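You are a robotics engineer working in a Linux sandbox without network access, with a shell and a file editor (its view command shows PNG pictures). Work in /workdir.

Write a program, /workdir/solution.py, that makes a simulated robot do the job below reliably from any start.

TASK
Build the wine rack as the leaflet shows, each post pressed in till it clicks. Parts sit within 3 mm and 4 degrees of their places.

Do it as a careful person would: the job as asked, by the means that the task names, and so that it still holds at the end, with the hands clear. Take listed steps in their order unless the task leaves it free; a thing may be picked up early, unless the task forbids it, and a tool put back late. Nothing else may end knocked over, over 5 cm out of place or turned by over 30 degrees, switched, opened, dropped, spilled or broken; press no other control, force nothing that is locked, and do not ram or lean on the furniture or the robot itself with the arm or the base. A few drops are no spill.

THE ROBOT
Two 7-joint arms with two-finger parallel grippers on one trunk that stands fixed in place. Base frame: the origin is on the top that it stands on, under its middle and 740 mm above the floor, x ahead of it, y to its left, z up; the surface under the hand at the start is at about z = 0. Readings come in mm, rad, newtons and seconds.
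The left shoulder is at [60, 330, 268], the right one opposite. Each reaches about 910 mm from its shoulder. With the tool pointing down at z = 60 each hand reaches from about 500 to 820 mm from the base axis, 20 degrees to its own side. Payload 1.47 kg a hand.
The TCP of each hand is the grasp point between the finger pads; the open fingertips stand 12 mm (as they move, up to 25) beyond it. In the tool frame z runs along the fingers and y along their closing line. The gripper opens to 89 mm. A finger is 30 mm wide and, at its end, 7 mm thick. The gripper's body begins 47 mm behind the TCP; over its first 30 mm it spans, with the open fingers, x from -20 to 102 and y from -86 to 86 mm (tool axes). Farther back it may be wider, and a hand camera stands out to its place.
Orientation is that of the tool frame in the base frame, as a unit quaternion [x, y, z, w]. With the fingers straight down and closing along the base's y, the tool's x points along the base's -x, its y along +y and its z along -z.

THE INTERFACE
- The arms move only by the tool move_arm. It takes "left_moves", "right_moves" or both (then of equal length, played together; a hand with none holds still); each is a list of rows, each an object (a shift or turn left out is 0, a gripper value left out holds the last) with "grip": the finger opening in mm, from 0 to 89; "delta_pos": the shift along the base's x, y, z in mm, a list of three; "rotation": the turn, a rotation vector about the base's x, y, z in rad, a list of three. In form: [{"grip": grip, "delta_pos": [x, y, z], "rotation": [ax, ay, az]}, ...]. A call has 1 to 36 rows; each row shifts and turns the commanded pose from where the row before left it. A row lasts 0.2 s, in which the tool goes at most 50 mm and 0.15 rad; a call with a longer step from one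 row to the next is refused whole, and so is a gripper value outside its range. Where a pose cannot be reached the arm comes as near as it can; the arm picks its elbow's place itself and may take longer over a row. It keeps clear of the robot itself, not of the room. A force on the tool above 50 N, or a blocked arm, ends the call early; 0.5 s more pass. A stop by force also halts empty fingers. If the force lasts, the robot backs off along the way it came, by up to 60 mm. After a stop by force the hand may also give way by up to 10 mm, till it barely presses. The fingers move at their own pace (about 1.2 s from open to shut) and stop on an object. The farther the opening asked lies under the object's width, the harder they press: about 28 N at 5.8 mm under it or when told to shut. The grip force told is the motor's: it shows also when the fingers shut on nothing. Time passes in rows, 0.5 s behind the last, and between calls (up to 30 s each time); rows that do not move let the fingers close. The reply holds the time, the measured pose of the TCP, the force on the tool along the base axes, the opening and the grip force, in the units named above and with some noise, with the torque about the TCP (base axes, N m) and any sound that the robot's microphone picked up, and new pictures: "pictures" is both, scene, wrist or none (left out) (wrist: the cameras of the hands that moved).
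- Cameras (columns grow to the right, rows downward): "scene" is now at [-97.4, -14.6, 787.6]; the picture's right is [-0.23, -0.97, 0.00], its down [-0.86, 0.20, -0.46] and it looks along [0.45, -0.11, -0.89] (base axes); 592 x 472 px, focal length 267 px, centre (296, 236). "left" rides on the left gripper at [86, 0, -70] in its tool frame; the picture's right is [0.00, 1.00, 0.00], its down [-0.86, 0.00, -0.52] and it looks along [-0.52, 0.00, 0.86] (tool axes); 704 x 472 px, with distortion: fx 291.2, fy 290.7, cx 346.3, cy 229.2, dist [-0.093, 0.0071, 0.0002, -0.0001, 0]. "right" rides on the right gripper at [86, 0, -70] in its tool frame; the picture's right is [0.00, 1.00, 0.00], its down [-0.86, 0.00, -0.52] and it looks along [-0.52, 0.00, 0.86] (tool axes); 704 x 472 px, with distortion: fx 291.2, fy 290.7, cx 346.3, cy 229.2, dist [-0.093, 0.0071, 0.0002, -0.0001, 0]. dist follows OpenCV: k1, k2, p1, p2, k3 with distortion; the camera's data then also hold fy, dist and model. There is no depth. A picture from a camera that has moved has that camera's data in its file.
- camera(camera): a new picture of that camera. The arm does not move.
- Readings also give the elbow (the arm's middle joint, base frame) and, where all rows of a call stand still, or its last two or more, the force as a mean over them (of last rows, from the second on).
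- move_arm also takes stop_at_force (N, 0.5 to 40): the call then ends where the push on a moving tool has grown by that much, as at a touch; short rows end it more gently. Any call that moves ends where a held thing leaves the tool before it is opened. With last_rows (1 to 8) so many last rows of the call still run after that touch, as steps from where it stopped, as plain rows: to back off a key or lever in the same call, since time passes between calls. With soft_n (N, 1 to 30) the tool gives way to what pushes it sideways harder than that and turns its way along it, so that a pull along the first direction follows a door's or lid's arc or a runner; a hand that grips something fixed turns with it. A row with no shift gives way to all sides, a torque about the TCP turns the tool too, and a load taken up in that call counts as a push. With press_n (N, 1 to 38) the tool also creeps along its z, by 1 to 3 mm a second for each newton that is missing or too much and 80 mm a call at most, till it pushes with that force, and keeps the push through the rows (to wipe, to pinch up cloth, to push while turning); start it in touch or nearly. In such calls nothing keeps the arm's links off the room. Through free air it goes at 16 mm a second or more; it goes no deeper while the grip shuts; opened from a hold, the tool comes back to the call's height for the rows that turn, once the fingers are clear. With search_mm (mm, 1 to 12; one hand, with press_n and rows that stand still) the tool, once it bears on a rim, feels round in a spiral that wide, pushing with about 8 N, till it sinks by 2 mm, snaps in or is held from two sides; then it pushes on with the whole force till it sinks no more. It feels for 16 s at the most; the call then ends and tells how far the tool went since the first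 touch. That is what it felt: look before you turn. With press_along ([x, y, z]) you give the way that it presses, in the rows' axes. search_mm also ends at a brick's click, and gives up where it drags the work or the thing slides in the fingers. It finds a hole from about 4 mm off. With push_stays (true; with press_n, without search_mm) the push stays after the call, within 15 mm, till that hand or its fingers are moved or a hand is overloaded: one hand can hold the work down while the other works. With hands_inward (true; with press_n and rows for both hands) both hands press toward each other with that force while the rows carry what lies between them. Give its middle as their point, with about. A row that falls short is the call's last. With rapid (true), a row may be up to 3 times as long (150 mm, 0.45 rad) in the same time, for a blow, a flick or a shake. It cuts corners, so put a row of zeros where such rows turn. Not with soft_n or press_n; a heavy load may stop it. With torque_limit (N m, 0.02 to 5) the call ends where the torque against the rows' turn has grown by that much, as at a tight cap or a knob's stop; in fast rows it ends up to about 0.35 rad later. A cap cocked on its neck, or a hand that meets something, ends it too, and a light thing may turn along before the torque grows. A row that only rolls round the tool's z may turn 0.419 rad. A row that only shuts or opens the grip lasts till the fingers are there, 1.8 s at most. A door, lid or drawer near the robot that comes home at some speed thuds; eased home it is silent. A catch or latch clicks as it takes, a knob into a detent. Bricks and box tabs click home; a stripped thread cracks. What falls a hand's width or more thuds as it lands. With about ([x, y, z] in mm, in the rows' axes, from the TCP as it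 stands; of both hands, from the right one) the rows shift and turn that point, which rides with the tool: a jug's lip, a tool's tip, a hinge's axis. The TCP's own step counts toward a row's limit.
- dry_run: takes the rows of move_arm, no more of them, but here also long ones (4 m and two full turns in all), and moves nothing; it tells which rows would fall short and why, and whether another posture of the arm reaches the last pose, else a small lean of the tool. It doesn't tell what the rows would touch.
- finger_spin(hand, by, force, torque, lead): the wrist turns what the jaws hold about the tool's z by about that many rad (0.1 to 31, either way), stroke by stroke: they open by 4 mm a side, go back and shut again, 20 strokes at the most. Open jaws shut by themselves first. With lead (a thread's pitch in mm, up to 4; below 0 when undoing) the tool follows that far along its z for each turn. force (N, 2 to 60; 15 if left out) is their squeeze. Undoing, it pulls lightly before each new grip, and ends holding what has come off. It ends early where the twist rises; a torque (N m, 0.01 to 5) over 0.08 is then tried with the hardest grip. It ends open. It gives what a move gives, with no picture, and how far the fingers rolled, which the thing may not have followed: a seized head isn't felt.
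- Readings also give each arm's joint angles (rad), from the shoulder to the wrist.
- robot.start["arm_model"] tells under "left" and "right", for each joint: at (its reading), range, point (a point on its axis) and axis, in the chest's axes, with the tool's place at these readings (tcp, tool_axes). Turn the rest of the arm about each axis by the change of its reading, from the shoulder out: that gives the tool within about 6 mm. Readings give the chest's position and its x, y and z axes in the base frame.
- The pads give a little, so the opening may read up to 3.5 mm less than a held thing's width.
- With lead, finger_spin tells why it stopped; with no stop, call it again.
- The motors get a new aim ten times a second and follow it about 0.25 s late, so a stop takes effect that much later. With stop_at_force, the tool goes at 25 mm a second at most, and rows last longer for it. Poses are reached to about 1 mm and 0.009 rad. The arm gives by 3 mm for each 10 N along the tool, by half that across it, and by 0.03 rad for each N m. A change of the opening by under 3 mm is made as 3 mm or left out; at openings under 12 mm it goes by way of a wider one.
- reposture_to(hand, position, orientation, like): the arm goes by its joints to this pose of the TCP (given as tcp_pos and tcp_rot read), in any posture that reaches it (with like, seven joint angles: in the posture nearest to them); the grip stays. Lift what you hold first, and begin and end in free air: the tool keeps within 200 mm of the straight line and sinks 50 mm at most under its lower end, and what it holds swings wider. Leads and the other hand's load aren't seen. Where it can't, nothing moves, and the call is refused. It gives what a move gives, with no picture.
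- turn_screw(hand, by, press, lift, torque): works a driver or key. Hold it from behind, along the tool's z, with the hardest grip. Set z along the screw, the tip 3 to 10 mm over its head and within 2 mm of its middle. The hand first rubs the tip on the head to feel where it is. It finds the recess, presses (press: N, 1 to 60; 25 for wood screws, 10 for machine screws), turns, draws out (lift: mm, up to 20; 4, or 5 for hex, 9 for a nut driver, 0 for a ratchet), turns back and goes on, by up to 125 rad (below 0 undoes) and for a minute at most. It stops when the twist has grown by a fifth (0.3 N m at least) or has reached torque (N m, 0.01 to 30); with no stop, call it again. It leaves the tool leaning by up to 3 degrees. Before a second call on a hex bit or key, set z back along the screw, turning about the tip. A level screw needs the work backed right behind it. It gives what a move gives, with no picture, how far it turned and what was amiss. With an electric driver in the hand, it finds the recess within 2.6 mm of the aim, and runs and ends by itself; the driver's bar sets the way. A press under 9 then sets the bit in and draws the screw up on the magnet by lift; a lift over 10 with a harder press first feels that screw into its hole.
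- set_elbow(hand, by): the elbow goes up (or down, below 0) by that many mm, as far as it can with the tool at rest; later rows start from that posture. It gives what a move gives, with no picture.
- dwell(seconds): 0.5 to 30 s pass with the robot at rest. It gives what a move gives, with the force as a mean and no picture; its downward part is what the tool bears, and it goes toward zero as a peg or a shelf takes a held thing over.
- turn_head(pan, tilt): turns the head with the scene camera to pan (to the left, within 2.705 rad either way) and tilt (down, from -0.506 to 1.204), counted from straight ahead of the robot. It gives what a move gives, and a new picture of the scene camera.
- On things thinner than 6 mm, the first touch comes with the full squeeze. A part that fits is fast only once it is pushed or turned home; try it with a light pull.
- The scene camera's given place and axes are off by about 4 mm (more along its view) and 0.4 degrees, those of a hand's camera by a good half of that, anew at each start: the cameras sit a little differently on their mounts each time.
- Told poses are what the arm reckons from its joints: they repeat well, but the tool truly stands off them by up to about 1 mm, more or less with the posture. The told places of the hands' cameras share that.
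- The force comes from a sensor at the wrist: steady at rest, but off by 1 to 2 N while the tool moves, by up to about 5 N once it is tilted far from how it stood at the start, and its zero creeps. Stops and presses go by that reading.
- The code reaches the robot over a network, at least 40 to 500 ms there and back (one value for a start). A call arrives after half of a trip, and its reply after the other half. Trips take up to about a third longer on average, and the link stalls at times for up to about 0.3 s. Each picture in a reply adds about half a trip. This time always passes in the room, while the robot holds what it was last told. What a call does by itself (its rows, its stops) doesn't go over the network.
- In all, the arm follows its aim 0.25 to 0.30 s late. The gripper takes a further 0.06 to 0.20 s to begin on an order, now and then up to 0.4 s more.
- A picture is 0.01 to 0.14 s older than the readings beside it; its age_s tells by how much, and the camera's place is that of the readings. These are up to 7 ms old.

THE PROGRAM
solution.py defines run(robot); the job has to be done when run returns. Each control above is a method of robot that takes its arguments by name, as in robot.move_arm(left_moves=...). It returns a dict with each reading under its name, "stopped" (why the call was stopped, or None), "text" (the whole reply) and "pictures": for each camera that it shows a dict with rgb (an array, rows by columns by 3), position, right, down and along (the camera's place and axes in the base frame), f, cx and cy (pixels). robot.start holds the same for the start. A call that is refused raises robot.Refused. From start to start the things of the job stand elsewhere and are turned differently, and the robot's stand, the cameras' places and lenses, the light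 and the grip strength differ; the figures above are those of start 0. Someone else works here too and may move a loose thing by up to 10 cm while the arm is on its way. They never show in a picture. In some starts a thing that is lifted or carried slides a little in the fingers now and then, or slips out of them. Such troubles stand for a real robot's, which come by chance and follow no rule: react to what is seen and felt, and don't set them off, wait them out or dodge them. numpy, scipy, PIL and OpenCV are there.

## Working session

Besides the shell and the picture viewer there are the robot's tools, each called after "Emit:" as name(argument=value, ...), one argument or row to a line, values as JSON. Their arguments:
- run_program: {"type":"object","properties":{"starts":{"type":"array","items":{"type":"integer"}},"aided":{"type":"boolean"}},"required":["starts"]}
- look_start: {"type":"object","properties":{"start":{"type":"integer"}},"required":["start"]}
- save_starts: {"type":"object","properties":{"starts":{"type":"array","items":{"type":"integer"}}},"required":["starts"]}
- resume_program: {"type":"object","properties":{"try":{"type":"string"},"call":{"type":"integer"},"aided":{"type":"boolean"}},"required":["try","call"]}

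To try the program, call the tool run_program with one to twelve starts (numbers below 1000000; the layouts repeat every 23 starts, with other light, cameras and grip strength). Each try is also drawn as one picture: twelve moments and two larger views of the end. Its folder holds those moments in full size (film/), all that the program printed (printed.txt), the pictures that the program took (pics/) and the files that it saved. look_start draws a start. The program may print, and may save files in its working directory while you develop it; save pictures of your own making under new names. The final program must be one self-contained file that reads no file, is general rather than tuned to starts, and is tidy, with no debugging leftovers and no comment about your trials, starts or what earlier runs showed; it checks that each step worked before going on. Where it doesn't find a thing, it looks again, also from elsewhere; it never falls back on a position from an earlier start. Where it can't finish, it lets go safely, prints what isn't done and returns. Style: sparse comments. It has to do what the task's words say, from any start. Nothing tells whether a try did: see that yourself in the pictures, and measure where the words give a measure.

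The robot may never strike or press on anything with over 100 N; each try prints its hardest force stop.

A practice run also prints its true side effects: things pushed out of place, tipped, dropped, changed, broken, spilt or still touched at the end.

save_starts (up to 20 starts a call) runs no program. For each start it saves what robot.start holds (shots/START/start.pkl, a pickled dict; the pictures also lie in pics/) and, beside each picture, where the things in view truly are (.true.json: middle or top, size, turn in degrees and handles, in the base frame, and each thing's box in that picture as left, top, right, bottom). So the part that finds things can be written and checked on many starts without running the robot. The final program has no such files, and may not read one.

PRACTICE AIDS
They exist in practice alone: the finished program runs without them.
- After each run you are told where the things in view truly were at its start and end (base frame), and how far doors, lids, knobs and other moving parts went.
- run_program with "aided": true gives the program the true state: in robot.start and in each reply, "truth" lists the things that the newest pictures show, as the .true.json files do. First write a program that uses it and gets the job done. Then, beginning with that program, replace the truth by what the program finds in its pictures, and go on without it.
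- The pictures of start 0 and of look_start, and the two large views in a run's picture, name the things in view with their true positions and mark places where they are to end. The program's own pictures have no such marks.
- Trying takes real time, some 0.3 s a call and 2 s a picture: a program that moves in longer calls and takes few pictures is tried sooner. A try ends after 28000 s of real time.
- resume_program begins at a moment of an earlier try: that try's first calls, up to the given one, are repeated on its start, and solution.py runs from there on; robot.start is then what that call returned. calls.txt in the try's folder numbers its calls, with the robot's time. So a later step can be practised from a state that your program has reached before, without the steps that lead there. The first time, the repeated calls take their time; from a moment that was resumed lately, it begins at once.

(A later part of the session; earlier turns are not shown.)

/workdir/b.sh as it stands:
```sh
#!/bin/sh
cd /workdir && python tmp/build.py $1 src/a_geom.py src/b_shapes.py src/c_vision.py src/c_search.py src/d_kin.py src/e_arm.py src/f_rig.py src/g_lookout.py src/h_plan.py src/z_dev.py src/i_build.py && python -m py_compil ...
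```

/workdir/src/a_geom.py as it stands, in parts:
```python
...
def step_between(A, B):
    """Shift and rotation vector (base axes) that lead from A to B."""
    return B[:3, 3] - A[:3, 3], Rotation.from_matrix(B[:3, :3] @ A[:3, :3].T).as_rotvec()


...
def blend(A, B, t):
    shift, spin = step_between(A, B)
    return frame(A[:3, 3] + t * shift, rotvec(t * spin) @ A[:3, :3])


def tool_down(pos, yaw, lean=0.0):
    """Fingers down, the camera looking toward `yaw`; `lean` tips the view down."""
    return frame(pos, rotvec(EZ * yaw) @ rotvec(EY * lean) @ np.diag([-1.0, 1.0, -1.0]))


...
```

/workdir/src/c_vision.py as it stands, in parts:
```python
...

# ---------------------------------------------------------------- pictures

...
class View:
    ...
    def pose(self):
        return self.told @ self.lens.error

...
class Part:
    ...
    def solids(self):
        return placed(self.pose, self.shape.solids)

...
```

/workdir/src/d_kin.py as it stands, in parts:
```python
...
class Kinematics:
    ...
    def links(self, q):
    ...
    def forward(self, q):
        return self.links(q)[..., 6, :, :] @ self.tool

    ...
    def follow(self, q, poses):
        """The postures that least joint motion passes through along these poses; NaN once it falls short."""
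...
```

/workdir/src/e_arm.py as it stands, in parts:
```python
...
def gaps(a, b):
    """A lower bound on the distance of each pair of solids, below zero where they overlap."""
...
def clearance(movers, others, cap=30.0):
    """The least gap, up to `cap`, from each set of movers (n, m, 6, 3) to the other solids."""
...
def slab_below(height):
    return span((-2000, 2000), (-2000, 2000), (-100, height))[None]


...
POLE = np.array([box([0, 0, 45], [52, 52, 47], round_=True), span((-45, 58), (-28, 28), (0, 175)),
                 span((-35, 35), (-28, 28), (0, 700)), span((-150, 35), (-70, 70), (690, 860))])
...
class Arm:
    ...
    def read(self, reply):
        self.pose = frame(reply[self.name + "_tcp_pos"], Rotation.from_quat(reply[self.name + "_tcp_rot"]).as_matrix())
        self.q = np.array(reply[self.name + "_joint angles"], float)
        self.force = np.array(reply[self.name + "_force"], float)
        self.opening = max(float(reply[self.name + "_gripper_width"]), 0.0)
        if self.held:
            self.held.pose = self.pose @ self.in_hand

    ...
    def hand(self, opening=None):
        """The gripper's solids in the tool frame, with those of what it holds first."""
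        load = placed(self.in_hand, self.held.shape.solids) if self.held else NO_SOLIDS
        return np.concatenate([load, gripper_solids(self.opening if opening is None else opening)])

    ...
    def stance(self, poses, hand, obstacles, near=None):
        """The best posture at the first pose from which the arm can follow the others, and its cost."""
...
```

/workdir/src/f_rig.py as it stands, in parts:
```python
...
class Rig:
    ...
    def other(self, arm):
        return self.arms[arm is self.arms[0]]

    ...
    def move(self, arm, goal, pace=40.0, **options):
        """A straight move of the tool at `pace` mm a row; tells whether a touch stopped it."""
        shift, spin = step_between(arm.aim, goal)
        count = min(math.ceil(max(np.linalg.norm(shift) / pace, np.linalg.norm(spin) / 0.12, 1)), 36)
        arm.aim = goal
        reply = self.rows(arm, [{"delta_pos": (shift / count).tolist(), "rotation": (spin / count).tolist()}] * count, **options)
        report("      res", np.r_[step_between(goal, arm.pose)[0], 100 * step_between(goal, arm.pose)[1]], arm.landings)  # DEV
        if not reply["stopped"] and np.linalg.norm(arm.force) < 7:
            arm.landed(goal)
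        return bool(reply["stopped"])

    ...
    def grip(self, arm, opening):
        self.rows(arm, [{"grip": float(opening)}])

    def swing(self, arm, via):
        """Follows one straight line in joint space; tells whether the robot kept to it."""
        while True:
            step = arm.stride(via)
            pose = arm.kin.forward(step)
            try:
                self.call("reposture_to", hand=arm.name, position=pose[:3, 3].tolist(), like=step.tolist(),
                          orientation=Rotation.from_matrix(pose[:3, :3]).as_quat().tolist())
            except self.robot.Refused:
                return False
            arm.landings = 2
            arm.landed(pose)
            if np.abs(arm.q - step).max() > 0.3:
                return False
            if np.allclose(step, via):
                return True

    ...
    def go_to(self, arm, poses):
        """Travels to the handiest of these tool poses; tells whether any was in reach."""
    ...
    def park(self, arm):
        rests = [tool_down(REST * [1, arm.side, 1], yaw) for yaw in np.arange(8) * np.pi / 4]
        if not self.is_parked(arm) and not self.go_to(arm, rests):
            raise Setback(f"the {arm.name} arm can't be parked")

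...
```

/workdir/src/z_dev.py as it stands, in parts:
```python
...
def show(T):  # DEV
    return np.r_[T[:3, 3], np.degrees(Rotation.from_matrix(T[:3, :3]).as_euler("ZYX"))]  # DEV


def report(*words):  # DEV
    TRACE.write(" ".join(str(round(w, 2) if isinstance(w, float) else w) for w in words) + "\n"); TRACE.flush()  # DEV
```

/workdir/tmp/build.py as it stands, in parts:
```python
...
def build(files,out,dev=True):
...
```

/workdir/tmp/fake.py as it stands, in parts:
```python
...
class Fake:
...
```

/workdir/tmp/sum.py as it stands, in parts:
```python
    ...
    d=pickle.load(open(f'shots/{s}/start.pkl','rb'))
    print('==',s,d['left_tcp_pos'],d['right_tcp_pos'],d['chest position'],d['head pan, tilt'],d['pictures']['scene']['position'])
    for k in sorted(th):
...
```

```bash
cd /workdir && grep -n "STEP 11" -A45 runs/012_start7/trace.txt | cut -c1-200 | grep -v "res \|confirm" | head -40; cat tmp/dv.py
```

```text
537:STEP 11 post call 270
538-  pick left [245.98 334.54  50.99  -7.4   -0.    -0.  ] grasp [  0.   0.  20.   0. -15.   0.] 44.0 1.69
539-   #271 t=402/432 left 1 rows [0 0 0] 44.0  -> [309.1, -8.8, 333.6] F[0.1, 0.0, -0.3] w43.6 
540-   #272 t=404/433 left rep dq 0.01  -> [245.7, 334.7, 180.5] F[0.2, -0.6, -0.1] w43.6 
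541-   #273 t=405/434 left 1 rows [ 0.1 -0.1  0.2]   -> [245.9, 334.4, 181.5] F[0.4, -0.2, -0.4] w43.6 
544-   #275 t=406/435 left 2 rows [ -0.2  -0.  -47. ]   -> [245.7, 334.5, 134.8] F[0.1, -0.2, -0.4] w43.6 
547-   #277 t=410/437 left 7 rows [ -0.1   0.2 -63.3]  {'stop_at_force': 6} -> [245.7, 334.5, 71.9] F[0.0, -0.2, -0.5] w43.6 
549-   #278 t=412/438 left 1 rows [0 0 0] 0.0  -> [245.6, 334.5, 71.9] F[0.0, -0.2, -0.4] w21.6 
550-   #279 t=413/440 left 3 rows [-0.   0.  19.8]   -> [245.7, 334.6, 91.4] F[0.0, -0.1, -0.8] w21.6 
552-   #280 t=414/441 left 4 rows [-0.   0.  89.9]   -> [245.7, 334.9, 181.7] F[0.0, -0.2, -0.8] w21.6 
554-    in hand [-0.62  0.39  0.02 -0.04 -0.02  0.07] 0.79 [-1.97  0.41  0.75 -0.04  1.19  0.16] 0.79 84.0
555-   #282 t=417/445 left rep dq 0.01  -> [306.6, 96.5, 256.1] F[0.0, -0.2, -0.7] w21.6 
556-   #283 t=419/447 left rep dq 0.07  -> [231.8, 4.6, 241.7] F[-0.3, -0.1, -0.2] w21.6 
557-   #284 t=421/450 left rep dq 0.04  -> [229.1, -97.6, 319.0] F[0.1, 0.1, -0.5] w21.6 
558-   #285 t=423/451 left rep dq 0.01  -> [232.5, -91.8, 320.6] F[-0.2, 0.0, -0.6] w21.6 
559-   #286 t=424/453 left rep dq 0.05  -> [221.2, -136.7, 309.8] F[0.0, -0.7, -0.6] w21.6 
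560-SETBACK the left arm found no free way
561-   #287 t=425/455 left 3 rows [-5.4 -7.9 69.3]   -> [216.1, -144.3, 379.1] F[-0.1, 0.0, -0.4] w21.6 
563:STEP 11 post call 287
564-   #288 t=427/457 left rep dq 0.05  -> [213.6, -118.2, 334.9] F[-0.1, -0.2, -0.4] w21.6 
565-   #289 t=428/458 left rep dq 0.04  -> [204.6, -137.2, 321.8] F[0.3, -0.4, -0.5] w21.6 
566-   #290 t=430/460 left rep dq 0.01  -> [240.0, -142.3, 290.0] F[-0.3, -0.7, -0.1] w21.6 
567-   #291 t=432/462 left rep dq 0.02  -> [246.6, -122.6, 275.4] F[-0.1, -0.1, -0.7] w21.6 
568-SETBACK the left arm found no free way
569-   #292 t=433/464 left 4 rows [ -9.8 -10.7  78.5]   -> [237.8, -132.5, 353.7] F[-0.2, -0.3, -0.8] w21.6 
571:STEP 11 post call 292
572-   #293 t=435/466 left rep dq 0.01  -> [257.7, -169.5, 351.2] F[-0.3, 0.0, -0.9] w21.6 
573-   #294 t=436/467 left rep dq 0.00  -> [230.3, -148.9, 382.2] F[0.2, -0.1, -0.9] w21.6 
574-   #295 t=438/469 left rep dq 0.02  -> [294.0, -128.5, 271.7] F[-0.3, -0.4, -0.4] w21.6 
575-   #296 t=439/470 left rep dq 0.01  -> [293.7, -121.2, 303.0] F[0.0, -0.3, -0.4] w21.6 
576-SETBACK the left arm found no free way
577-   #297 t=441/472 left 4 rows [-10.2 -16.5  74.5]   -> [283.5, -138.1, 378.0] F[-0.3, 0.1, -0.6] w21.6 
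579:STEP 11 post call 297
580-   #298 t=443/474 left rep dq 0.04  -> [223.6, -98.5, 340.9] F[-0.1, 0.1, -0.5] w21.6 
581-   #299 t=444/476 left rep dq 0.01  -> [219.0, -106.7, 323.4] F[0.0, 0.0, -0.3] w21.6 
582-   #300 t=445/477 left rep dq 0.02  -> [243.2, -115.1, 359.1] F[-0.2, -0.2, -0.2] w21.6 
583-   #301 t=447/479 left rep dq 0.03  -> [296.7, -84.1, 314.2] F[-0.3, -0.1, -0.5] w21.6 
584-SETBACK the left arm found no free way
585-   #302 t=448/480 left 3 rows [-4.8 -9.4 64.6]   -> [292.1, -93.3, 378.9] F[0.4, 0.1, -0.5] w21.6 
import sys; sys.path.insert(0,'/workdir/src')
from c_search import *
import c_search
import pickle,json,time
from PIL import Image
np.set_printoptions(precision=2,suppress=True,linewidth=160)
def tcp(r,h): return frame(r[h+'_tcp_pos'],Rotation.from_quat(r[h+'_tcp_rot']).as_matrix())
def truth(s):
    th={}
    for c in ['scene','left','right']:
        for t in json.load(open(f'/workdir/shots/{s%23}/pics/000_{c}.true.json'))['things']: th[(t['name'],tuple(t['centre']))]=t
    parts=[]
    for t in th.values():
        k={'wine rack base':'base','rack post':'post'}.get(t['name'],t['name']); yaw=np.radians(t['yaw'])
        R=rotvec(EZ*yaw)
        if k=='top bar': R=R@rotvec(EZ*np.pi/2)@rotvec(EX*np.radians(t['tilt']))
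        p=Part(k,frame(t['centre'],R)); p.tilt=t['tilt']
        if k!='post': parts.append(p)
    ps=np.array([t['centre'] for t in th.values() if t['name']=='rack post']); x0=ps[:,0].min()
    for y,yaw in ((ps[:,1].max(),0),(ps[:,1].min(),np.pi)):
        parts.append(Part('holder',frame([x0+97.5,y,9],rotvec(EZ*yaw))))
        for i in range(4): parts.append(Part('post',frame([x0+65*i,y,51])))
    return parts
def besides(parts):
    return lambda p: np.concatenate([NO_SOLIDS]+[grown(o.solids,-.5) for o in parts if o is not p])
def draw(view,parts,k=2,rot=True,crop=None,others=None):
    im=cv2.resize(np.clip(view.image,0,255).astype(np.uint8),None,fx=k,fy=k,interpolation=cv2.INTER_CUBIC)
    for p in parts:
        m=Matches(view,p.shape,p.pose,besides(others or parts)(p),1.0)
        if not len(m.points): continue
        r=m.linearise(p.pose)[0]
        for u,e,w in zip(view.project(apply(p.pose,m.points)),r,m.weights):
            c=(0,255,0) if (abs(e)<.6 and w>.1) else (0,100,255) if (abs(e)<1.2 and w>.1) else (255,0,0)
            x,y=np.round((u+.5)*k-.5).astype(int); im[y:y+1+(k>2),x:x+1+(k>2)]=c
            if k<=2: cv2.circle(im,(int(x),int(y)),1,c,-1)
    if rot: im=im[::-1,::-1]
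    if crop: im=im[crop[1]*k:crop[3]*k,crop[0]*k:crop[2]*k]
    return np.ascontiguousarray(im)
def save(ims,cols=2,path='/workdir/tmp/m.png'):
    w=max(i.shape[1] for i in ims);h=max(i.shape[0] for i in ims)
    M=np.zeros((h*((len(ims)+cols-1)//cols),w*min(cols,len(ims)),3),np.uint8)
    for k,i in enumerate(ims): M[(k//cols)*h:(k//cols)*h+i.shape[0],(k%cols)*w:(k%cols)*w+i.shape[1]]=i
    Image.fromarray(M).save(path)
def show(T): return np.r_[T[:3,3],np.degrees(Rotation.from_matrix(T[:3,:3]).as_euler('ZYX'))]
import glob,os
def shots(run):
    d='/workdir/runs/'+run; S=pickle.load(open(d+'/shots.pkl','rb'))
    P=[p for p in sorted(glob.glob(d+'/pics/*.png'),key=lambda p:int(os.path.basename(p).split('_')[0])) if not os.path.basename(p).startswith('000') and 'scene' not in p]
    for s,p in zip(S,P): s['path']=p
    return S
def mkview(s,lenses):
    v=View(dict(s['meta'],rgb=np.array(Image.open(s['path']).convert('RGB'))),lenses.setdefault(s['hand'],Lens()),s['pose'],s['opening']); v.blockers=s['blockers']; v.hand=s['hand']; v.shot=s
    return v
def views(run):
    L={}; return [mkview(s,L) for s in shots(run)]
VERB=[True]
c_search.show=show; c_search.report=lambda *a:VERB[0] and print(*[round(x,2) if isinstance(x,float) else x for x in a])
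```

```bash
cd /workdir && cat tmp/build.py && python - <<'E'
import re
s=open('src/f_rig.py').read()
s=s.replace("""            except self.robot.Refused:
                return False
""","""            except self.robot.Refused as refusal:
                report("   REFUSED", show(pose), step, arm.q, refusal)  # DEV
                return False
""")
open('src/f_rig.py','w').write(s)
E
cat > tmp/x_ref.py <<'E'
from i_build import *  # DEV


def run(robot):
    B = Rig(robot)
    B.scenery = slab_below(100)
    rnd = np.random.default_rng(int(abs(robot.start["left_tcp_pos"][0])*10))
    for arm in B.arms:
        B.move(arm, tool_down([min(arm.pose[0, 3], 400), arm.pose[1, 3], 330], 0))
    for arm in B.arms:
        B.park(B.other(arm))
        B.grip(arm, 22)
        for k in range(22):
            p = [rnd.uniform(80, 260), arm.side * rnd.uniform(-220, 150), rnd.uniform(200, 420)]
            poses = [tool_down(p, yaw) for yaw in np.arange(12) * np.pi / 6]
            report("GOAL", arm.name, np.array(p))
            try:
                report("  ok", B.go_to(arm, poses), arm.q)
            except Setback as e:
                report("  FAIL", e)
E
python tmp/build.py src/a_geom.py src/b_shapes.py src/c_vision.py src/c_search.py src/d_kin.py src/e_arm.py src/f_rig.py src/g_lookout.py src/h_plan.py src/z_dev.py src/i_build.py tmp/x_ref.py; tail -5 solution.py
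```

```text
import sys,re
def build(files,out,dev=True):
    txt=[]
    for f in files:
        for l in open(f).read().split('\n'):
            if l.rstrip().endswith('# DEV'):
                if re.match(r'from [a-z]_\w+ import',l) or not dev: continue
            txt.append(l)
    s='\n'.join(txt)
    s=re.sub(r'\n{4,}','\n\n\n',s).rstrip()+'\n'
    open(out,'w').write(s)
if __name__=='__main__':
    a=sys.argv[1:]; dev=True
    if a[0]=='-final': dev=False; a=a[1:]
    build(a,'/workdir/solution.py',dev)
            report("GOAL", arm.name, np.array(p))
            try:
                report("  ok", B.go_to(arm, poses), arm.q)
            except Setback as e:
                report("  FAIL", e)
```

Emit:
run_program(
  starts=[1,7],
)

```text
start 1: the program ran to its end; ended at 135 s after 75 calls; force stops 0; side effects: none; picture: runs/013_start1/film.png
truly, at the start (base frame, mm): wine rack base middle [234.0, 81.0, 18.0], turned 93.0 degrees; neck rail middle [414.0, 74.0, 18.0], turned -115.0 degrees; bottle rail middle [242.0, -114.0, 18.0], turned 179.0 degrees; neck rail middle [356.0, 272.0, 18.0], turned -8.0 degrees; bottle rail middle [273.0, -181.0, 18.0], turned -1.0 degrees; neck rail middle [302.0, 379.0, 18.0], turned 3.0 degrees; bottle rail middle [329.0, -254.0, 18.0], turned 5.0 degrees; top bar middle [261.0, 521.0, 19.0], turned -58.0 degrees; top bar middle [370.0, -478.0, 16.0], turned 52.0 degrees; rack post middle [245.0, 435.0, 51.0], turned -90.0 degrees; rack post middle [310.0, 435.0, 51.0], turned -90.0 degrees; rack post middle [245.0, -315.0, 51.0], turned -90.0 degrees; rack post middle [310.0, -315.0, 51.0], turned -90.0 degrees; rack post middle [375.0, 435.0, 51.0], turned -90.0 degrees; rack post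 middle [440.0, 435.0, 51.0], turned -90.0 degrees; rack post middle [375.0, -315.0, 51.0], turned -90.0 degrees
truly, at the end (base frame, mm): wine rack base middle [234.0, 81.0, 18.0], turned 93.0 degrees; neck rail middle [414.0, 74.0, 18.0], turned -115.0 degrees; bottle rail middle [242.0, -114.0, 18.0], turned 179.0 degrees; neck rail middle [356.0, 272.0, 18.0], turned -8.0 degrees; bottle rail middle [273.0, -181.0, 18.0], turned -1.0 degrees; neck rail middle [302.0, 379.0, 18.0], turned 3.0 degrees; bottle rail middle [329.0, -254.0, 18.0], turned 5.0 degrees; top bar middle [261.0, 521.0, 19.0], turned -58.0 degrees; top bar middle [370.0, -478.0, 16.0], turned 52.0 degrees; rack post middle [245.0, 435.0, 51.0], turned -90.0 degrees; rack post middle [310.0, 435.0, 51.0], turned -90.0 degrees; rack post middle [245.0, -315.0, 51.0], turned -90.0 degrees; rack post middle [310.0, -315.0, 51.0], turned -90.0 degrees; rack post middle [375.0, 435.0, 51.0], turned -90.0 degrees; rack post middle [440.0, 435.0, 51.0], turned -90.0 degrees; rack post middle [375.0, -315.0, 51.0], turned -90.0 degrees

start 7: the program ran to its end; ended at 93 s after 50 calls; force stops 0; side effects: none; picture: runs/013_start7/film.png
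truly, at the start (base frame, mm): wine rack base middle [206.0, -84.0, 18.0], turned 67.0 degrees; neck rail middle [414.0, -1.0, 18.0], turned 93.0 degrees; bottle rail middle [483.0, 37.0, 18.0], turned -81.0 degrees; neck rail middle [221.0, 174.0, 18.0], turned 180.0 degrees; bottle rail middle [340.0, -285.0, 18.0], turned -8.0 degrees; neck rail middle [471.0, 263.0, 18.0], turned 12.0 degrees; bottle rail middle [416.0, -356.0, 18.0], turned 179.0 degrees; top bar middle [401.0, 495.0, 16.0], turned 70.0 degrees; top bar middle [343.0, -475.0, 20.0], turned -90.0 degrees; rack post middle [245.0, 335.0, 51.0], turned -90.0 degrees; rack post middle [310.0, 335.0, 51.0], turned -90.0 degrees; rack post middle [245.0, -415.0, 51.0], turned -90.0 degrees; rack post middle [310.0, -415.0, 51.0], turned -90.0 degrees; rack post middle [375.0, 335.0, 51.0], turned -90.0 degrees; rack post middle [440.0, 335.0, 51.0], turned -90.0 degrees; rack post middle [375.0, -415.0, 51.0], turned -90.0 degrees
truly, at the end (base frame, mm): wine rack base middle [206.0, -84.0, 18.0], turned 67.0 degrees; neck rail middle [414.0, -1.0, 18.0], turned 93.0 degrees; bottle rail middle [483.0, 37.0, 18.0], turned -81.0 degrees; neck rail middle [221.0, 174.0, 18.0], turned 180.0 degrees; bottle rail middle [340.0, -285.0, 18.0], turned -8.0 degrees; neck rail middle [471.0, 263.0, 18.0], turned 12.0 degrees; bottle rail middle [416.0, -356.0, 18.0], turned 179.0 degrees; top bar middle [401.0, 495.0, 16.0], turned 70.0 degrees; top bar middle [343.0, -475.0, 20.0], turned -90.0 degrees; rack post middle [245.0, 335.0, 51.0], turned -90.0 degrees; rack post middle [310.0, 335.0, 51.0], turned -90.0 degrees; rack post middle [245.0, -415.0, 51.0], turned -90.0 degrees; rack post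 middle [310.0, -415.0, 51.0], turned -90.0 degrees; rack post middle [375.0, 335.0, 51.0], turned -90.0 degrees; rack post middle [440.0, 335.0, 51.0], turned -90.0 degrees; rack post middle [375.0, -415.0, 51.0], turned -90.0 degrees
```

```bash
cd /workdir && grep -hE "REFUSED" runs/013_start*/trace.txt | cut -c1-420 | head -20; grep -hE "GOAL|ok|FAIL" runs/013_start1/trace.txt | paste - - | cut -c1-150 | head -50
```

```text
   REFUSED [ 189.88 -190.87  294.88  150.     -0.    180.  ] [ 0.98  0.22  0.39  1.6  -0.08  1.34 -2.28] [ 0.92 -0.39  0.13  2.44  0.05  1.09 -1.6 ] it found no way there; nothing moved
   REFUSED [ 189.88 -190.87  294.88  150.     -0.    180.  ] [ 0.98  0.22  0.39  1.6  -0.08  1.34 -2.28] [ 0.92 -0.39  0.13  2.44  0.05  1.09 -1.6 ] it found no way there; nothing moved
   REFUSED [ 189.88 -190.87  294.88  150.     -0.    180.  ] [ 0.98  0.22  0.39  1.6  -0.08  1.34 -2.28] [ 1.02 -0.2   0.14  2.21  0.11  1.25 -1.85] it found no way there; nothing moved
   REFUSED [ 189.88 -190.87  294.88  150.     -0.    180.  ] [ 0.98  0.22  0.39  1.6  -0.08  1.34 -2.28] [ 1.05 -0.19  0.2   1.82 -0.05  1.25 -2.08] it found no way there; nothing moved
   REFUSED [ 189.88 -190.87  294.88  150.     -0.    180.  ] [ 0.98  0.22  0.39  1.6  -0.08  1.34 -2.28] [ 1.04  0.16  0.21  1.72  0.01  1.32 -2.26] it found no way there; nothing moved
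   REFUSED [ 189.88 -190.87  294.88  150.     -0.    180.  ] [ 0.98  0.22  0.39  1.6  -0.08  1.34 -2.28] [ 1.06  0.1   0.25  1.66  0.02  1.35 -2.24] it found no way there; nothing moved
   REFUSED [292.51 331.77 569.25  93.35  28.7  -40.48] [-2.16 -1.4   0.12  0.1  -0.95  1.5   1.  ] [-2.92 -1.42 -0.5   1.28 -1.54  2.49  2.16] it found no way there; nothing moved
GOAL left [104.33  57.92 207.71]	  ok True [ 1.29 -0.69  0.11  2.69  0.08  1.14 -0.23]
GOAL left [186.7  -13.29 221.94]	  ok True [ 1.08 -0.34  0.12  2.4   0.05  1.08 -0.39]
GOAL left [ 237.5  -127.84  359.27]	  ok True [ 1.13  0.05  0.07  1.61 -0.01  1.48 -1.41]
GOAL left [  80.62 -158.75  327.41]	  ok False [ 1.13  0.05  0.07  1.61 -0.01  1.48 -1.41]
GOAL left [ 153.8  -196.97  417.24]	  ok False [ 1.13  0.05  0.07  1.61 -0.01  1.48 -1.41]
GOAL left [ 184.36 -219.21  335.68]	  ok False [ 1.13  0.05  0.07  1.61 -0.01  1.48 -1.41]
GOAL left [243.16  62.63 261.11]	  ok True [ 0.9  -0.53  0.06  2.44  0.03  1.23 -1.68]
GOAL left [231.36  20.79 223.4 ]	  ok True [ 0.92 -0.39  0.13  2.44  0.05  1.09 -1.6 ]
GOAL left [ 189.88 -190.87  294.88]	  FAIL the left arm found no free way
GOAL left [ 210.35 -166.75  341.51]	  ok True [ 1.05  0.14  0.25  1.54 -0.03  1.46 -2.37]
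GOAL left [151.72  72.6  382.63]	  ok True [ 1.2  -0.67  0.02  2.18  0.01  1.63 -2.45]
GOAL left [241.4   39.37 372.69]	  ok True [ 1.03 -0.44 -0.01  2.05 -0.    1.54 -2.13]
GOAL left [ 259.94 -183.81  268.75]	  ok True [ 1.09  0.26  0.13  1.6  -0.04  1.28 -1.92]
GOAL left [ 219.91 -147.61  404.02]	  ok True [ 0.85  0.14  0.44  1.38 -0.06  1.63 -1.85]
GOAL left [178.02  18.58 361.4 ]	  ok True [ 1.19 -0.49  0.01  2.12  0.01  1.51 -1.94]
GOAL left [ 182.85 -167.34  300.29]	  ok True [ 0.78  0.14  0.59  1.7  -0.08  1.33 -2.28]
GOAL left [ 80.34  21.86 416.4 ]	  ok False [ 0.78  0.14  0.59  1.7  -0.08  1.33 -2.28]
GOAL left [125.07 -52.79 356.51]	  ok True [ 2.41 -0.47 -0.77  1.97 -0.32  1.52 -2.48]
GOAL left [ 99.16 -79.62 362.28]	  ok False [ 2.41 -0.47 -0.77  1.97 -0.32  1.52 -2.48]
GOAL left [203.22 -28.42 268.  ]	  ok True [ 1.26 -0.3  -0.07  2.23 -0.02  1.22 -2.46]
GOAL left [187.94  11.86 314.1 ]	  ok True [ 1.26 -0.46 -0.06  2.24 -0.02  1.37 -2.46]
GOAL left [119.66  35.1  344.45]	  ok True [ 1.56 -0.61 -0.13  2.25 -0.08  1.5  -2.21]
GOAL right [178.21 195.02 288.41]	  ok False [-1.07 -0.48 -0.16  2.05 -0.08  1.56 -2.  ]
GOAL right [253.65  59.9  389.64]	  ok True [ 1.09 -0.12  0.02  1.71  0.    1.55 -1.51]
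GOAL right [187.51 175.09 346.79]	  ok True [ 0.86  0.17  0.52  1.51 -0.09  1.48 -2.28]
GOAL right [165.72 -81.94 417.03]	  ok True [ 1.09 -0.65  0.04  2.06  0.03  1.72 -2.54]
GOAL right [221.73  54.73 241.17]	  ok True [ 0.9  -0.18  0.26  2.19  0.05  1.13 -2.54]
GOAL right [ 94.64  -1.85 335.68]	  ok True [-2.59 -1.68 -0.54  2.03 -1.07  2.52  2.78]
GOAL right [197.87 -91.84 280.29]	  ok True [ 0.92 -0.71  0.1   2.49  0.06  1.36  2.55]
GOAL right [175.16 215.36 412.88]	  ok False [ 0.92 -0.71  0.1   2.49  0.06  1.36  2.55]
GOAL right [159.96 136.8  327.06]	  ok True [ 0.07 -0.01  1.29  1.76  0.01  1.39  1.35]
GOAL right [125.94  -9.22 305.66]	  ok True [ 1.49 -0.52 -0.1   2.3  -0.05  1.36  1.42]
GOAL right [114.34 133.74 340.73]	  ok False [ 1.49 -0.52 -0.1   2.3  -0.05  1.36  1.42]
GOAL right [241.78 201.57 324.54]	  ok True [ 1.16  0.3   0.1   1.38 -0.03  1.46  0.73]
GOAL right [188.5  -38.64 412.31]	  ok True [ 1.14 -0.49  0.01  1.97  0.01  1.66  0.62]
GOAL right [107.29 174.06 333.52]	  ok False [ 1.14 -0.49  0.01  1.97  0.01  1.66  0.62]
GOAL right [138.32   1.68 226.41]	  ok True [ 1.73 -0.46 -0.34  2.46 -0.17  1.13  0.45]
GOAL right [237.15 -88.02 403.27]	  ok True [ 1.03 -0.56 -0.06  2.05 -0.03  1.65  0.45]
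GOAL right [111.01  10.68 396.47]	  ok True [ 2.23 -0.53 -0.56  1.95 -0.27  1.64  1.19]
GOAL right [126.28  44.4  317.29]	  ok True [ 2.5  -0.57 -0.85  2.1  -0.42  1.46  1.27]
GOAL right [124.29  66.69 342.1 ]	  ok True [ 2.48 -0.44 -0.85  1.97 -0.33  1.48  1.19]
GOAL right [ 88.51  -2.51 203.53]	  ok False [ 2.48 -0.44 -0.85  1.97 -0.33  1.48  1.19]
GOAL right [133.51  44.71 417.94]	  ok True [ 2.35 -0.41 -0.72  1.77 -0.27  1.68  1.12]
GOAL right [116.92 146.41 250.22]	  ok False [ 2.35 -0.41 -0.72  1.77 -0.27  1.68  1.12]
```

```bash
cd /workdir && cat > tmp/x_ref.py <<'E'
from i_build import *  # DEV


def run(robot):
    B = Rig(robot)
    B.scenery = slab_below(100)
    for arm in B.arms:
        B.move(arm, tool_down([min(arm.pose[0, 3], 400), arm.pose[1, 3], 330], 0))
    arm = B.arms[0]
    B.park(B.other(arm))
    report(B.other(arm).q)
    B.grip(arm, 22)
    B.go_to(arm, [tool_down([260, -100, 295], np.radians(-30))])
    report(arm.q, show(arm.pose))
    for p in ([190, -191, 295], [160, -190, 220], [120, -190, 220], [100, -160, 220], [100, -100, 220], [80, -50, 220], [150,-260,220], [200,-300,220]):
        for yaw in (-30, 60):
            shift, spin = step_between(arm.pose, tool_down(p, np.radians(yaw)))
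            try:
                r = robot.dry_run(left_moves=[{"delta_pos": (shift / 4).tolist(), "rotation": (spin / 4).tolist()}] * 4)
                report(p, yaw, {k: v for k, v in r.items() if k not in ("pictures",) and not k.startswith(("left_", "right_", "chest", "head"))})
            except robot.Refused as e:
                report(p, yaw, "REF", e)
E
cat > x.sh <<'E'
#!/bin/sh
cd /workdir && python tmp/build.py src/a_geom.py src/b_shapes.py src/c_vision.py src/c_search.py src/d_kin.py src/e_arm.py src/f_rig.py src/g_lookout.py src/h_plan.py src/z_dev.py src/i_build.py $1 && python -m py_compile solution.py
E
chmod +x x.sh; ./x.sh tmp/x_ref.py
```

```text
(no output)
```

Emit:
run_program(
  starts=[1],
)

```text
start 1: the program ran to its end; ended at 12 s after 21 calls; force stops 0; side effects: none; picture: runs/014_start1/film.png
truly, at the start (base frame, mm): wine rack base middle [234.0, 81.0, 18.0], turned 93.0 degrees; neck rail middle [414.0, 74.0, 18.0], turned -115.0 degrees; bottle rail middle [242.0, -114.0, 18.0], turned 179.0 degrees; neck rail middle [356.0, 272.0, 18.0], turned -8.0 degrees; bottle rail middle [273.0, -181.0, 18.0], turned -1.0 degrees; neck rail middle [302.0, 379.0, 18.0], turned 3.0 degrees; bottle rail middle [329.0, -254.0, 18.0], turned 5.0 degrees; top bar middle [261.0, 521.0, 19.0], turned -58.0 degrees; top bar middle [370.0, -478.0, 16.0], turned 52.0 degrees; rack post middle [245.0, 435.0, 51.0], turned -90.0 degrees; rack post middle [310.0, 435.0, 51.0], turned -90.0 degrees; rack post middle [245.0, -315.0, 51.0], turned -90.0 degrees; rack post middle [310.0, -315.0, 51.0], turned -90.0 degrees; rack post middle [375.0, 435.0, 51.0], turned -90.0 degrees; rack post middle [440.0, 435.0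, 51.0], turned -90.0 degrees; rack post middle [375.0, -315.0, 51.0], turned -90.0 degrees
truly, at the end (base frame, mm): wine rack base middle [234.0, 81.0, 18.0], turned 93.0 degrees; neck rail middle [414.0, 74.0, 18.0], turned -115.0 degrees; bottle rail middle [242.0, -114.0, 18.0], turned 179.0 degrees; neck rail middle [356.0, 272.0, 18.0], turned -8.0 degrees; bottle rail middle [273.0, -181.0, 18.0], turned -1.0 degrees; neck rail middle [302.0, 379.0, 18.0], turned 3.0 degrees; bottle rail middle [329.0, -254.0, 18.0], turned 5.0 degrees; top bar middle [261.0, 521.0, 19.0], turned -58.0 degrees; top bar middle [370.0, -478.0, 16.0], turned 52.0 degrees; rack post middle [245.0, 435.0, 51.0], turned -90.0 degrees; rack post middle [310.0, 435.0, 51.0], turned -90.0 degrees; rack post middle [245.0, -315.0, 51.0], turned -90.0 degrees; rack post middle [310.0, -315.0, 51.0], turned -90.0 degrees; rack post middle [375.0, 435.0, 51.0], turned -90.0 degrees; rack post middle [440.0, 435.0, 51.0], turned -90.0 degrees; rack post middle [375.0, -315.0, 51.0], turned -90.0 degrees
```

```bash
cd /workdir && grep -v "^   #\|res " runs/014_start1/trace.txt | cut -c1-600
```

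```text
[-1.07 -0.48 -0.16  2.06 -0.07  1.56 -2.  ]
[ 0.63 -0.02  0.5   1.87  0.01  1.29 -2.54] [260.8  -99.4  295.   149.87   0.05 179.75]
[190, -191, 295] -30 {'stopped': None, 'text': 'left hand would fall short: row 4 (row 4: the arm would meet the other arm; short by 11.0 mm and 0.0 rad; no clear posture reaches the last pose from here; it does with the tool turned by [-0.227, 0.122, 0.0] rad about the base axes)', 'left hand would fall short': 'row 4 (row 4: the arm would meet the other arm; short by 11.0 mm and 0.0 rad; no clear posture reaches the last pose from here; it does with the tool turned by [-0.227, 0.122, 0.0] rad about the base axes)'}
[190, -191, 295] 60 {'stopped': None, 'text': 'left hand would fall short: row 3, 4 (row 3: the arm would meet the other arm; short by 21.0 mm and 0.297 rad; no clear posture reaches the last pose from here; it does with the tool turned by [-0.454, 0.262, 0.0] rad about the base axes)', 'left hand would fall short': 'row 3, 4 (row 3: the arm would meet the other arm; short by 21.0 mm and 0.297 rad; no clear posture reaches the last pose from here; it does with the tool turned by [-0.454, 0.262, 0.0] rad about the base axes)'}
[160, -190, 220] -30 {'stopped': None, 'text': 'left hand would fall short: row 4 (row 4: the arm would meet the other arm; short by 29.0 mm and 0.0 rad; no clear posture reaches the last pose from here; it does with the tool turned by [-0.454, 0.262, 0.0] rad about the base axes)', 'left hand would fall short': 'row 4 (row 4: the arm would meet the other arm; short by 29.0 mm and 0.0 rad; no clear posture reaches the last pose from here; it does with the tool turned by [-0.454, 0.262, 0.0] rad about the base axes)'}
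[160, -190, 220] 60 {'stopped': None, 'text': 'left hand would fall short: row 3, 4 (row 3: the arm would meet the other arm; short by 36.0 mm and 0.367 rad; no clear posture reaches the last pose from here)', 'left hand would fall short': 'row 3, 4 (row 3: the arm would meet the other arm; short by 36.0 mm and 0.367 rad; no clear posture reaches the last pose from here)'}
[120, -190, 220] -30 {'stopped': None, 'text': 'left hand would fall short: row 3, 4 (row 3: the arm would meet the other arm; short by 10.0 mm and 0.0 rad; no clear posture reaches the last pose from here; it does with the tool turned by [-0.454, 0.262, 0.0] rad about the base axes)', 'left hand would fall short': 'row 3, 4 (row 3: the arm would meet the other arm; short by 10.0 mm and 0.0 rad; no clear posture reaches the last pose from here; it does with the tool turned by [-0.454, 0.262, 0.0] rad about the base axes)'}
[120, -190, 220] 60 {'stopped': None, 'text': 'left hand would fall short: row 3, 4 (row 3: the arm would meet the other arm; short by 46.0 mm and 0.401 rad; no clear posture reaches the last pose from here)', 'left hand would fall short': 'row 3, 4 (row 3: the arm would meet the other arm; short by 46.0 mm and 0.401 rad; no clear posture reaches the last pose from here)'}
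[100, -160, 220] -30 {'stopped': None, 'text': 'left hand would fall short: row 4 (row 4: the arm would meet the other arm; short by 40.0 mm and 0.0 rad; no clear posture reaches the last pose from here; it does with the tool turned by [-0.227, 0.122, 0.0] rad about the base axes)', 'left hand would fall short': 'row 4 (row 4: the arm would meet the other arm; short by 40.0 mm and 0.0 rad; no clear posture reaches the last pose from here; it does with the tool turned by [-0.227, 0.122, 0.0] rad about the base axes)'}
[100, -160, 220] 60 {'stopped': None, 'text': 'left hand would fall short: row 3, 4 (row 3: the arm would meet the other arm; short by 30.0 mm and 0.262 rad; no clear posture reaches the last pose from here; it does with the tool turned by [-0.262, -0.454, 0.0] rad about the base axes)', 'left hand would fall short': 'row 3, 4 (row 3: the arm would meet the other arm; short by 30.0 mm and 0.262 rad; no clear posture reaches the last pose from here; it does with the tool turned by [-0.262, -0.454, 0.0] rad about the base axes)'}
[100, -100, 220] -30 {'stopped': None, 'text': 'every row is in reach', 'every row is in reach': ''}
[100, -100, 220] 60 {'stopped': None, 'text': 'every row is in reach', 'every row is in reach': ''}
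[80, -50, 220] -30 {'stopped': None, 'text': 'every row is in reach', 'every row is in reach': ''}
[80, -50, 220] 60 {'stopped': None, 'text': 'every row is in reach', 'every row is in reach': ''}
[150, -260, 220] -30 {'stopped': None, 'text': 'left hand would fall short: row 3, 4 (row 3: the arm would meet the other arm; short by 49.0 mm and 0.0 rad; no clear posture reaches the last pose from here)', 'left hand would fall short': 'row 3, 4 (row 3: the arm would meet the other arm; short by 49.0 mm and 0.0 rad; no clear posture reaches the last pose from here)'}
[150, -260, 220] 60 {'stopped': None, 'text': 'left hand would fall short: row 2, 3, 4 (row 2: the arm would meet the other arm; short by 21.0 mm and 0.157 rad; no clear posture reaches the last pose from here)', 'left hand would fall short': 'row 2, 3, 4 (row 2: the arm would meet the other arm; short by 21.0 mm and 0.157 rad; no clear posture reaches the last pose from here)'}
[200, -300, 220] -30 {'stopped': None, 'text': 'left hand would fall short: row 3, 4 (row 3: the arm would meet the other arm; short by 34.0 mm and 0.0 rad; no clear posture reaches the last pose from here)', 'left hand would fall short': 'row 3, 4 (row 3: the arm would meet the other arm; short by 34.0 mm and 0.0 rad; no clear posture reaches the last pose from here)'}
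[200, -300, 220] 60 {'stopped': None, 'text': 'left hand would fall short: row 2, 3, 4 (row 2: the arm would meet the other arm; short by 24.0 mm and 0.175 rad; no clear posture reaches the last pose from here)', 'left hand would fall short': 'row 2, 3, 4 (row 2: the arm would meet the other arm; short by 24.0 mm and 0.175 rad; no clear posture reaches the last pose from here)'}
```

```bash
cd /workdir/tmp && cat > t1.py <<'E'
from fake import *
B=Rig(Fake(1)); L,R=B.arms
R.q=np.array([-1.07,-0.48,-0.16,2.06,-0.07,1.56,-2.]); L.q=np.array([0.63,-0.02,0.5,1.87,0.01,1.29,-2.54]); L.opening=22
T0=L.kin.forward(L.q)
data=[([190,-191,295],-30,11),([160,-190,220],-30,29),([120,-190,220],-30,10),([100,-160,220],-30,40),([100,-100,220],-30,0),([100,-100,220],60,0),([80,-50,220],-30,0),([80,-50,220],60,0),([150,-260,220],-30,49),([200,-300,220],-30,34)]
for p,yaw,sh in data:
    T=tool_down(p,np.radians(yaw)); path=L.kin.follow(L.q,[blend(T0,T,t) for t in np.linspace(0,1,41)[1:]])
    out=[]
    for k in (9,19,29,39):
        s=L.solids(path[k]); o=R.solids()
        G=np.array([[gaps(a[None],b[None])[0] for b in o[:12]] for a in s]); i,j=np.unravel_index(G.argmin(),G.shape)
        out.append((round(G.min()),i,j, round(clearance(s[None,4:],POLE,200)[0])))
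    print(p,yaw,sh,round(np.linalg.norm(np.array(p)-T0[:3,3])/4),[tuple(map(int,o)) for o in out])
for rest in ([150,650,380],[250,720,380],[300,730,400],[60,800,380],[200,780,380]):
    poses=[tool_down(np.array(rest)*[1,-1,1],yaw) for yaw in np.arange(8)*np.pi/4]
    q,c=min([R.stance([p],R.hand(),slab_below(0)) for p in poses],key=lambda s:s[1]); print(rest,q,c,R.kin.links(q)[3]@np.append(R.kin.points[3],1))
E
python t1.py
```

```text
[190, -191, 295] -30 11 29 [(94, 10, 7, 66), (71, 10, 7, 60), (49, 10, 7, 56), (26, 11, 7, 54)]
[160, -190, 220] -30 29 39 [(87, 10, 7, 63), (56, 10, 7, 53), (30, 11, 7, 45), (0, 11, 7, 37)]
[120, -190, 220] -30 10 46 [(78, 10, 7, 56), (44, 11, 7, 38), (0, 11, 7, 24), (-32, 23, 4, 12)]
[100, -160, 220] -30 40 47 [(76, 10, 7, 52), (40, 11, 7, 29), (-5, 11, 7, 7), (-40, 11, 6, -12)]
[100, -100, 220] -30 0 44 [(86, 10, 7, 51), (56, 11, 7, 24), (25, 11, 7, -3), (-2, 11, 6, -30)]
[100, -100, 220] 60 0 44 [(86, 10, 7, 51), (52, 25, 4, 24), (24, 11, 7, -4), (-2, 11, 6, -33)]
[80, -50, 220] -30 0 50 [(93, 10, 6, 47), (61, 11, 7, 17), (33, 11, 6, -17), (43, 11, 6, -49)]
[80, -50, 220] 60 0 50 [(93, 10, 6, 47), (61, 11, 7, 15), (34, 11, 6, -19), (40, 11, 6, -54)]
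[150, -260, 220] -30 49 52 [(78, 10, 7, 65), (41, 10, 7, 57), (3, 22, 3, 49), (-40, 22, 3, 29)]
[200, -300, 220] -30 34 56 [(86, 10, 7, 69), (53, 25, 4, 69), (14, 25, 4, 48), (-27, 25, 3, 41)]
[150, 650, 380] [-1.13 -0.48 -0.12  2.05 -0.06  1.56 -2.02] 0.0881384335146077 [  16.51 -252.64  552.32    1.  ]
[250, 720, 380] [-1.42 -0.14  0.27  1.75  0.04  1.52 -1.94] 0.3065065441104678 [  75.2  -336.18  565.33    1.  ]
[300, 730, 400] [-2.42 -0.04  1.36  1.56  0.04  1.59 -1.85] 1.1108966360540538 [  94.92 -367.37  561.33    1.  ]
[60, 800, 380] [-2.4  -0.02  0.82  1.62  0.01  1.53 -2.37] 0.828789525225214 [  63.13 -378.91  561.69    1.  ]
[200, 780, 380] [-1.36 -0.01  0.09  1.61  0.    1.54  0.3 ] 0.8037454512847129 [  75.1  -378.05  561.47    1.  ]
```

View /workdir/runs/012_start4/film.png

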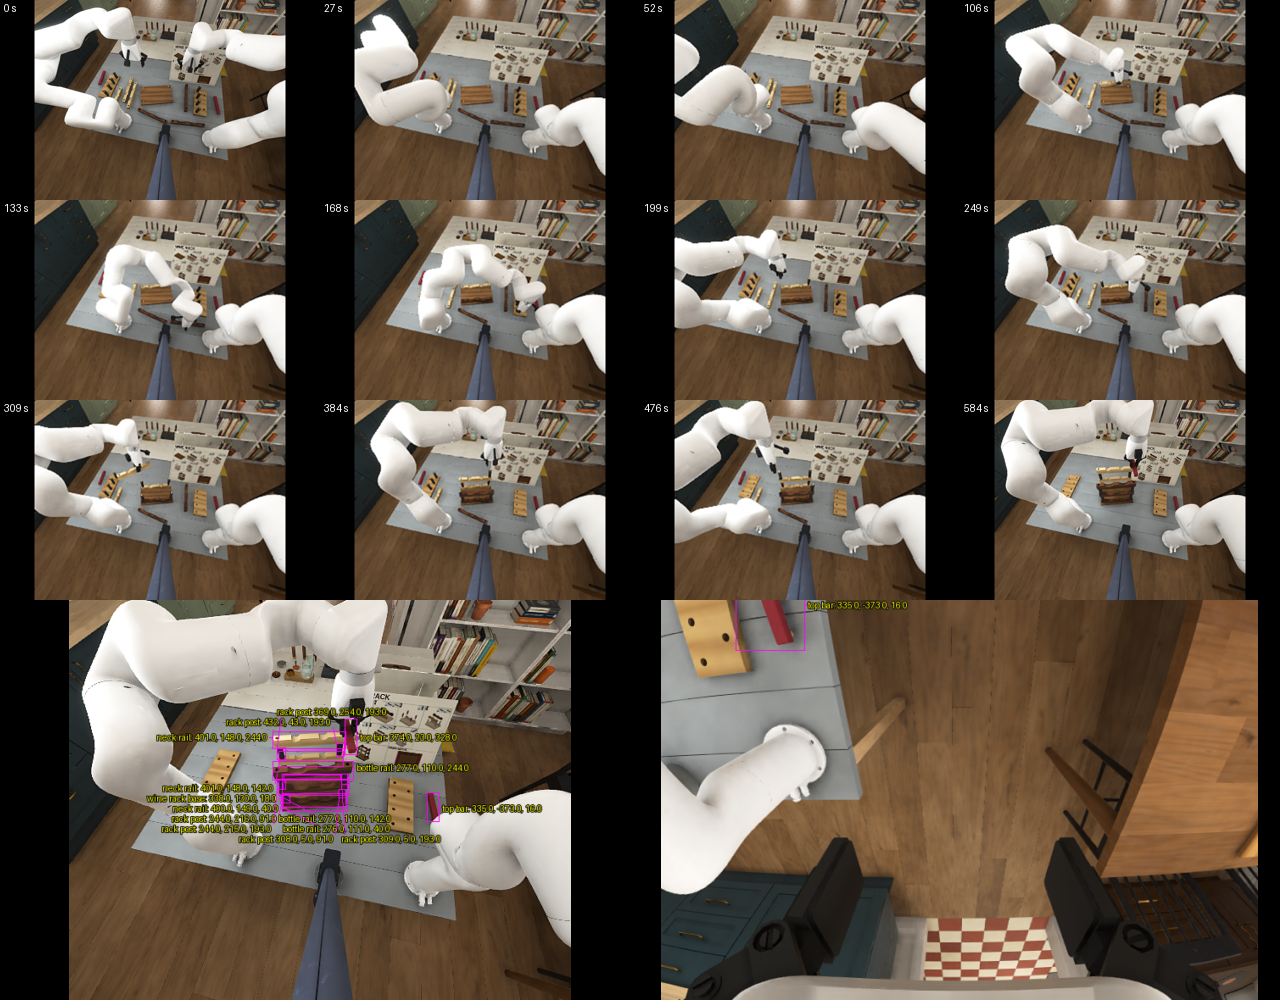

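```bash
cd /workdir && awk '/^STEP 3 /,/^STEP 7 /' runs/012_start4/trace.txt | grep -E "STEP|stop_at_force': (12|17|28|38)|press_n|down|thumb|sits|pick|snap" | uniq | cut -c1-250
```

```text
STEP 3 post call 88
  pick left [ 245.26 -215.46   50.99 -169.28   -0.      0.  ] grasp [ 0.  0. 20.  0. -0.  0.] 44.0 0.53
   #106 t=179/194 left 8 rows [ -0.    0.1 -23. ]  {'stop_at_force': 12} -> [432.6, 43.4, 110.7] F[-1.5, 2.0, -0.8] w21.9 ['heard: snap', "stopped in row 8 (left hand): the force on the tool changed by as much as was asked; the commanded pose now lie
    down [ 0.05  0.05  0.05 -0.08  0.08 -0.07] [-1.5  2.  -0.8] ['snap'] 
    sits [-1.36 -0.23  1.75  0.   -0.59 -0.45] 0.86 101.0 [0.68 1.75 0.74]
STEP 4 post call 109
  pick left [ 439.79 -215.19   50.99 -169.12    0.      0.  ] grasp [ 0.  0. 20.  0. -0.  0.] 44.0 0.99
   #127 t=206/215 left 8 rows [  0.1   0.1 -22.9]  {'stop_at_force': 12} -> [367.7, 254.1, 111.5] F[0.0, 1.5, -1.0] w21.9 ['heard: snap', "stopped in row 8 (left hand): the force on the tool changed by as much as was asked; the commanded pose now lie
    down [ 0.04 -0.24 -0.96 -0.18 -0.03 -0.03] [ 0.   1.5 -1. ] ['snap'] 
    sits [-0.31 -0.35  0.03 -0.   -0.04 -0.01] 0.89 99.0 [0.22 0.03 0.03]
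STEP 5 post call 130
  pick left [ 374.14 -215.38   50.99 -176.14    0.     -0.  ] grasp [ 0.  0. 20.  0. -0.  0.] 44.0 0.77
   #148 t=234/237 left 8 rows [ -0.  -0. -23.]  {'stop_at_force': 12} -> [308.6, 6.2, 111.1] F[0.1, 0.1, 1.3] w21.6 ["stopped in row 8 (left hand): the force on the tool changed by as much as was asked; the commanded pose now lies on the row's line, 
    down [-0.19 -0.46  0.05  0.04  0.12  0.03] [0.1 0.1 1.3] [] 
   #149 t=236/239 left 5 rows [  0.   0. -10.]  {'stop_at_force': 28} -> [308.6, 5.5, 109.5] F[-5.7, 7.8, 21.4] w21.6 
    down [ 0.49 -0.61  1.65 -0.12  0.14 -0.13] [-5.7  7.8 21.4] [] 
    sits [-1.15 -0.44  0.74  0.   -0.18 -0.08] 0.89 99.0 [0.72 0.74 0.19]
   #156 t=249/248 left 14 rows [  0.    0.1 -27.9]  {'stop_at_force': 38} -> [311.8, -0.2, 162.5] F[-2.5, 1.6, 31.4] w0.0 
    thumb [ 4.73 -5.18 -0.76 -0.18  0.74  1.3 ] [-2.5  1.6 31.4] []
    sits [-0.84 -0.5   0.75  0.   -0.23 -0.08] 0.89 102.0 [0.52 0.75 0.23]
STEP 6 post call 159
  pick left [ 309.22 -215.14   50.99  172.32    0.     -0.  ] grasp [ 0.  0. 20.  0. -0.  0.] 44.0 0.42
   #177 t=276/272 left 8 rows [ -0.   -0.1 -23. ]  {'stop_at_force': 12} -> [244.4, 217.0, 110.4] F[0.0, 0.0, 0.8] w21.6 ["stopped in row 8 (left hand): the force on the tool changed by as much as was asked; the commanded pose now lies on the row's l
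    down [-0.34 -0.73  0.36 -0.1   0.11 -0.17] [0.  0.  0.8] [] 
   #178 t=277/275 left 5 rows [  0.   0. -10.]  {'stop_at_force': 28} -> [244.6, 216.1, 108.1] F[-6.2, 5.4, 18.3] w21.6 
    down [ 0.49 -1.13  2.66 -0.1   0.02 -0.1 ] [-6.2  5.4 18.3] [] 
    sits [-1.   -0.21  0.81 -0.   -0.16 -0.  ] 0.87 99.0 [0.83 0.81 0.14]
   #185 t=289/288 left 14 rows [ -0.1   0.1 -27.9]  {'stop_at_force': 38} -> [249.9, 212.5, 162.6] F[-2.6, 1.0, 34.4] w0.0 
    thumb [ 2.27 -6.95 -0.94  0.01  0.32  1.33] [-2.6  1.  34.4] []
    sits [-0.92 -0.22  0.84  0.   -0.18  0.04] 0.88 102.0 [0.75 0.84 0.16]
STEP 7 neck rail call 188
```

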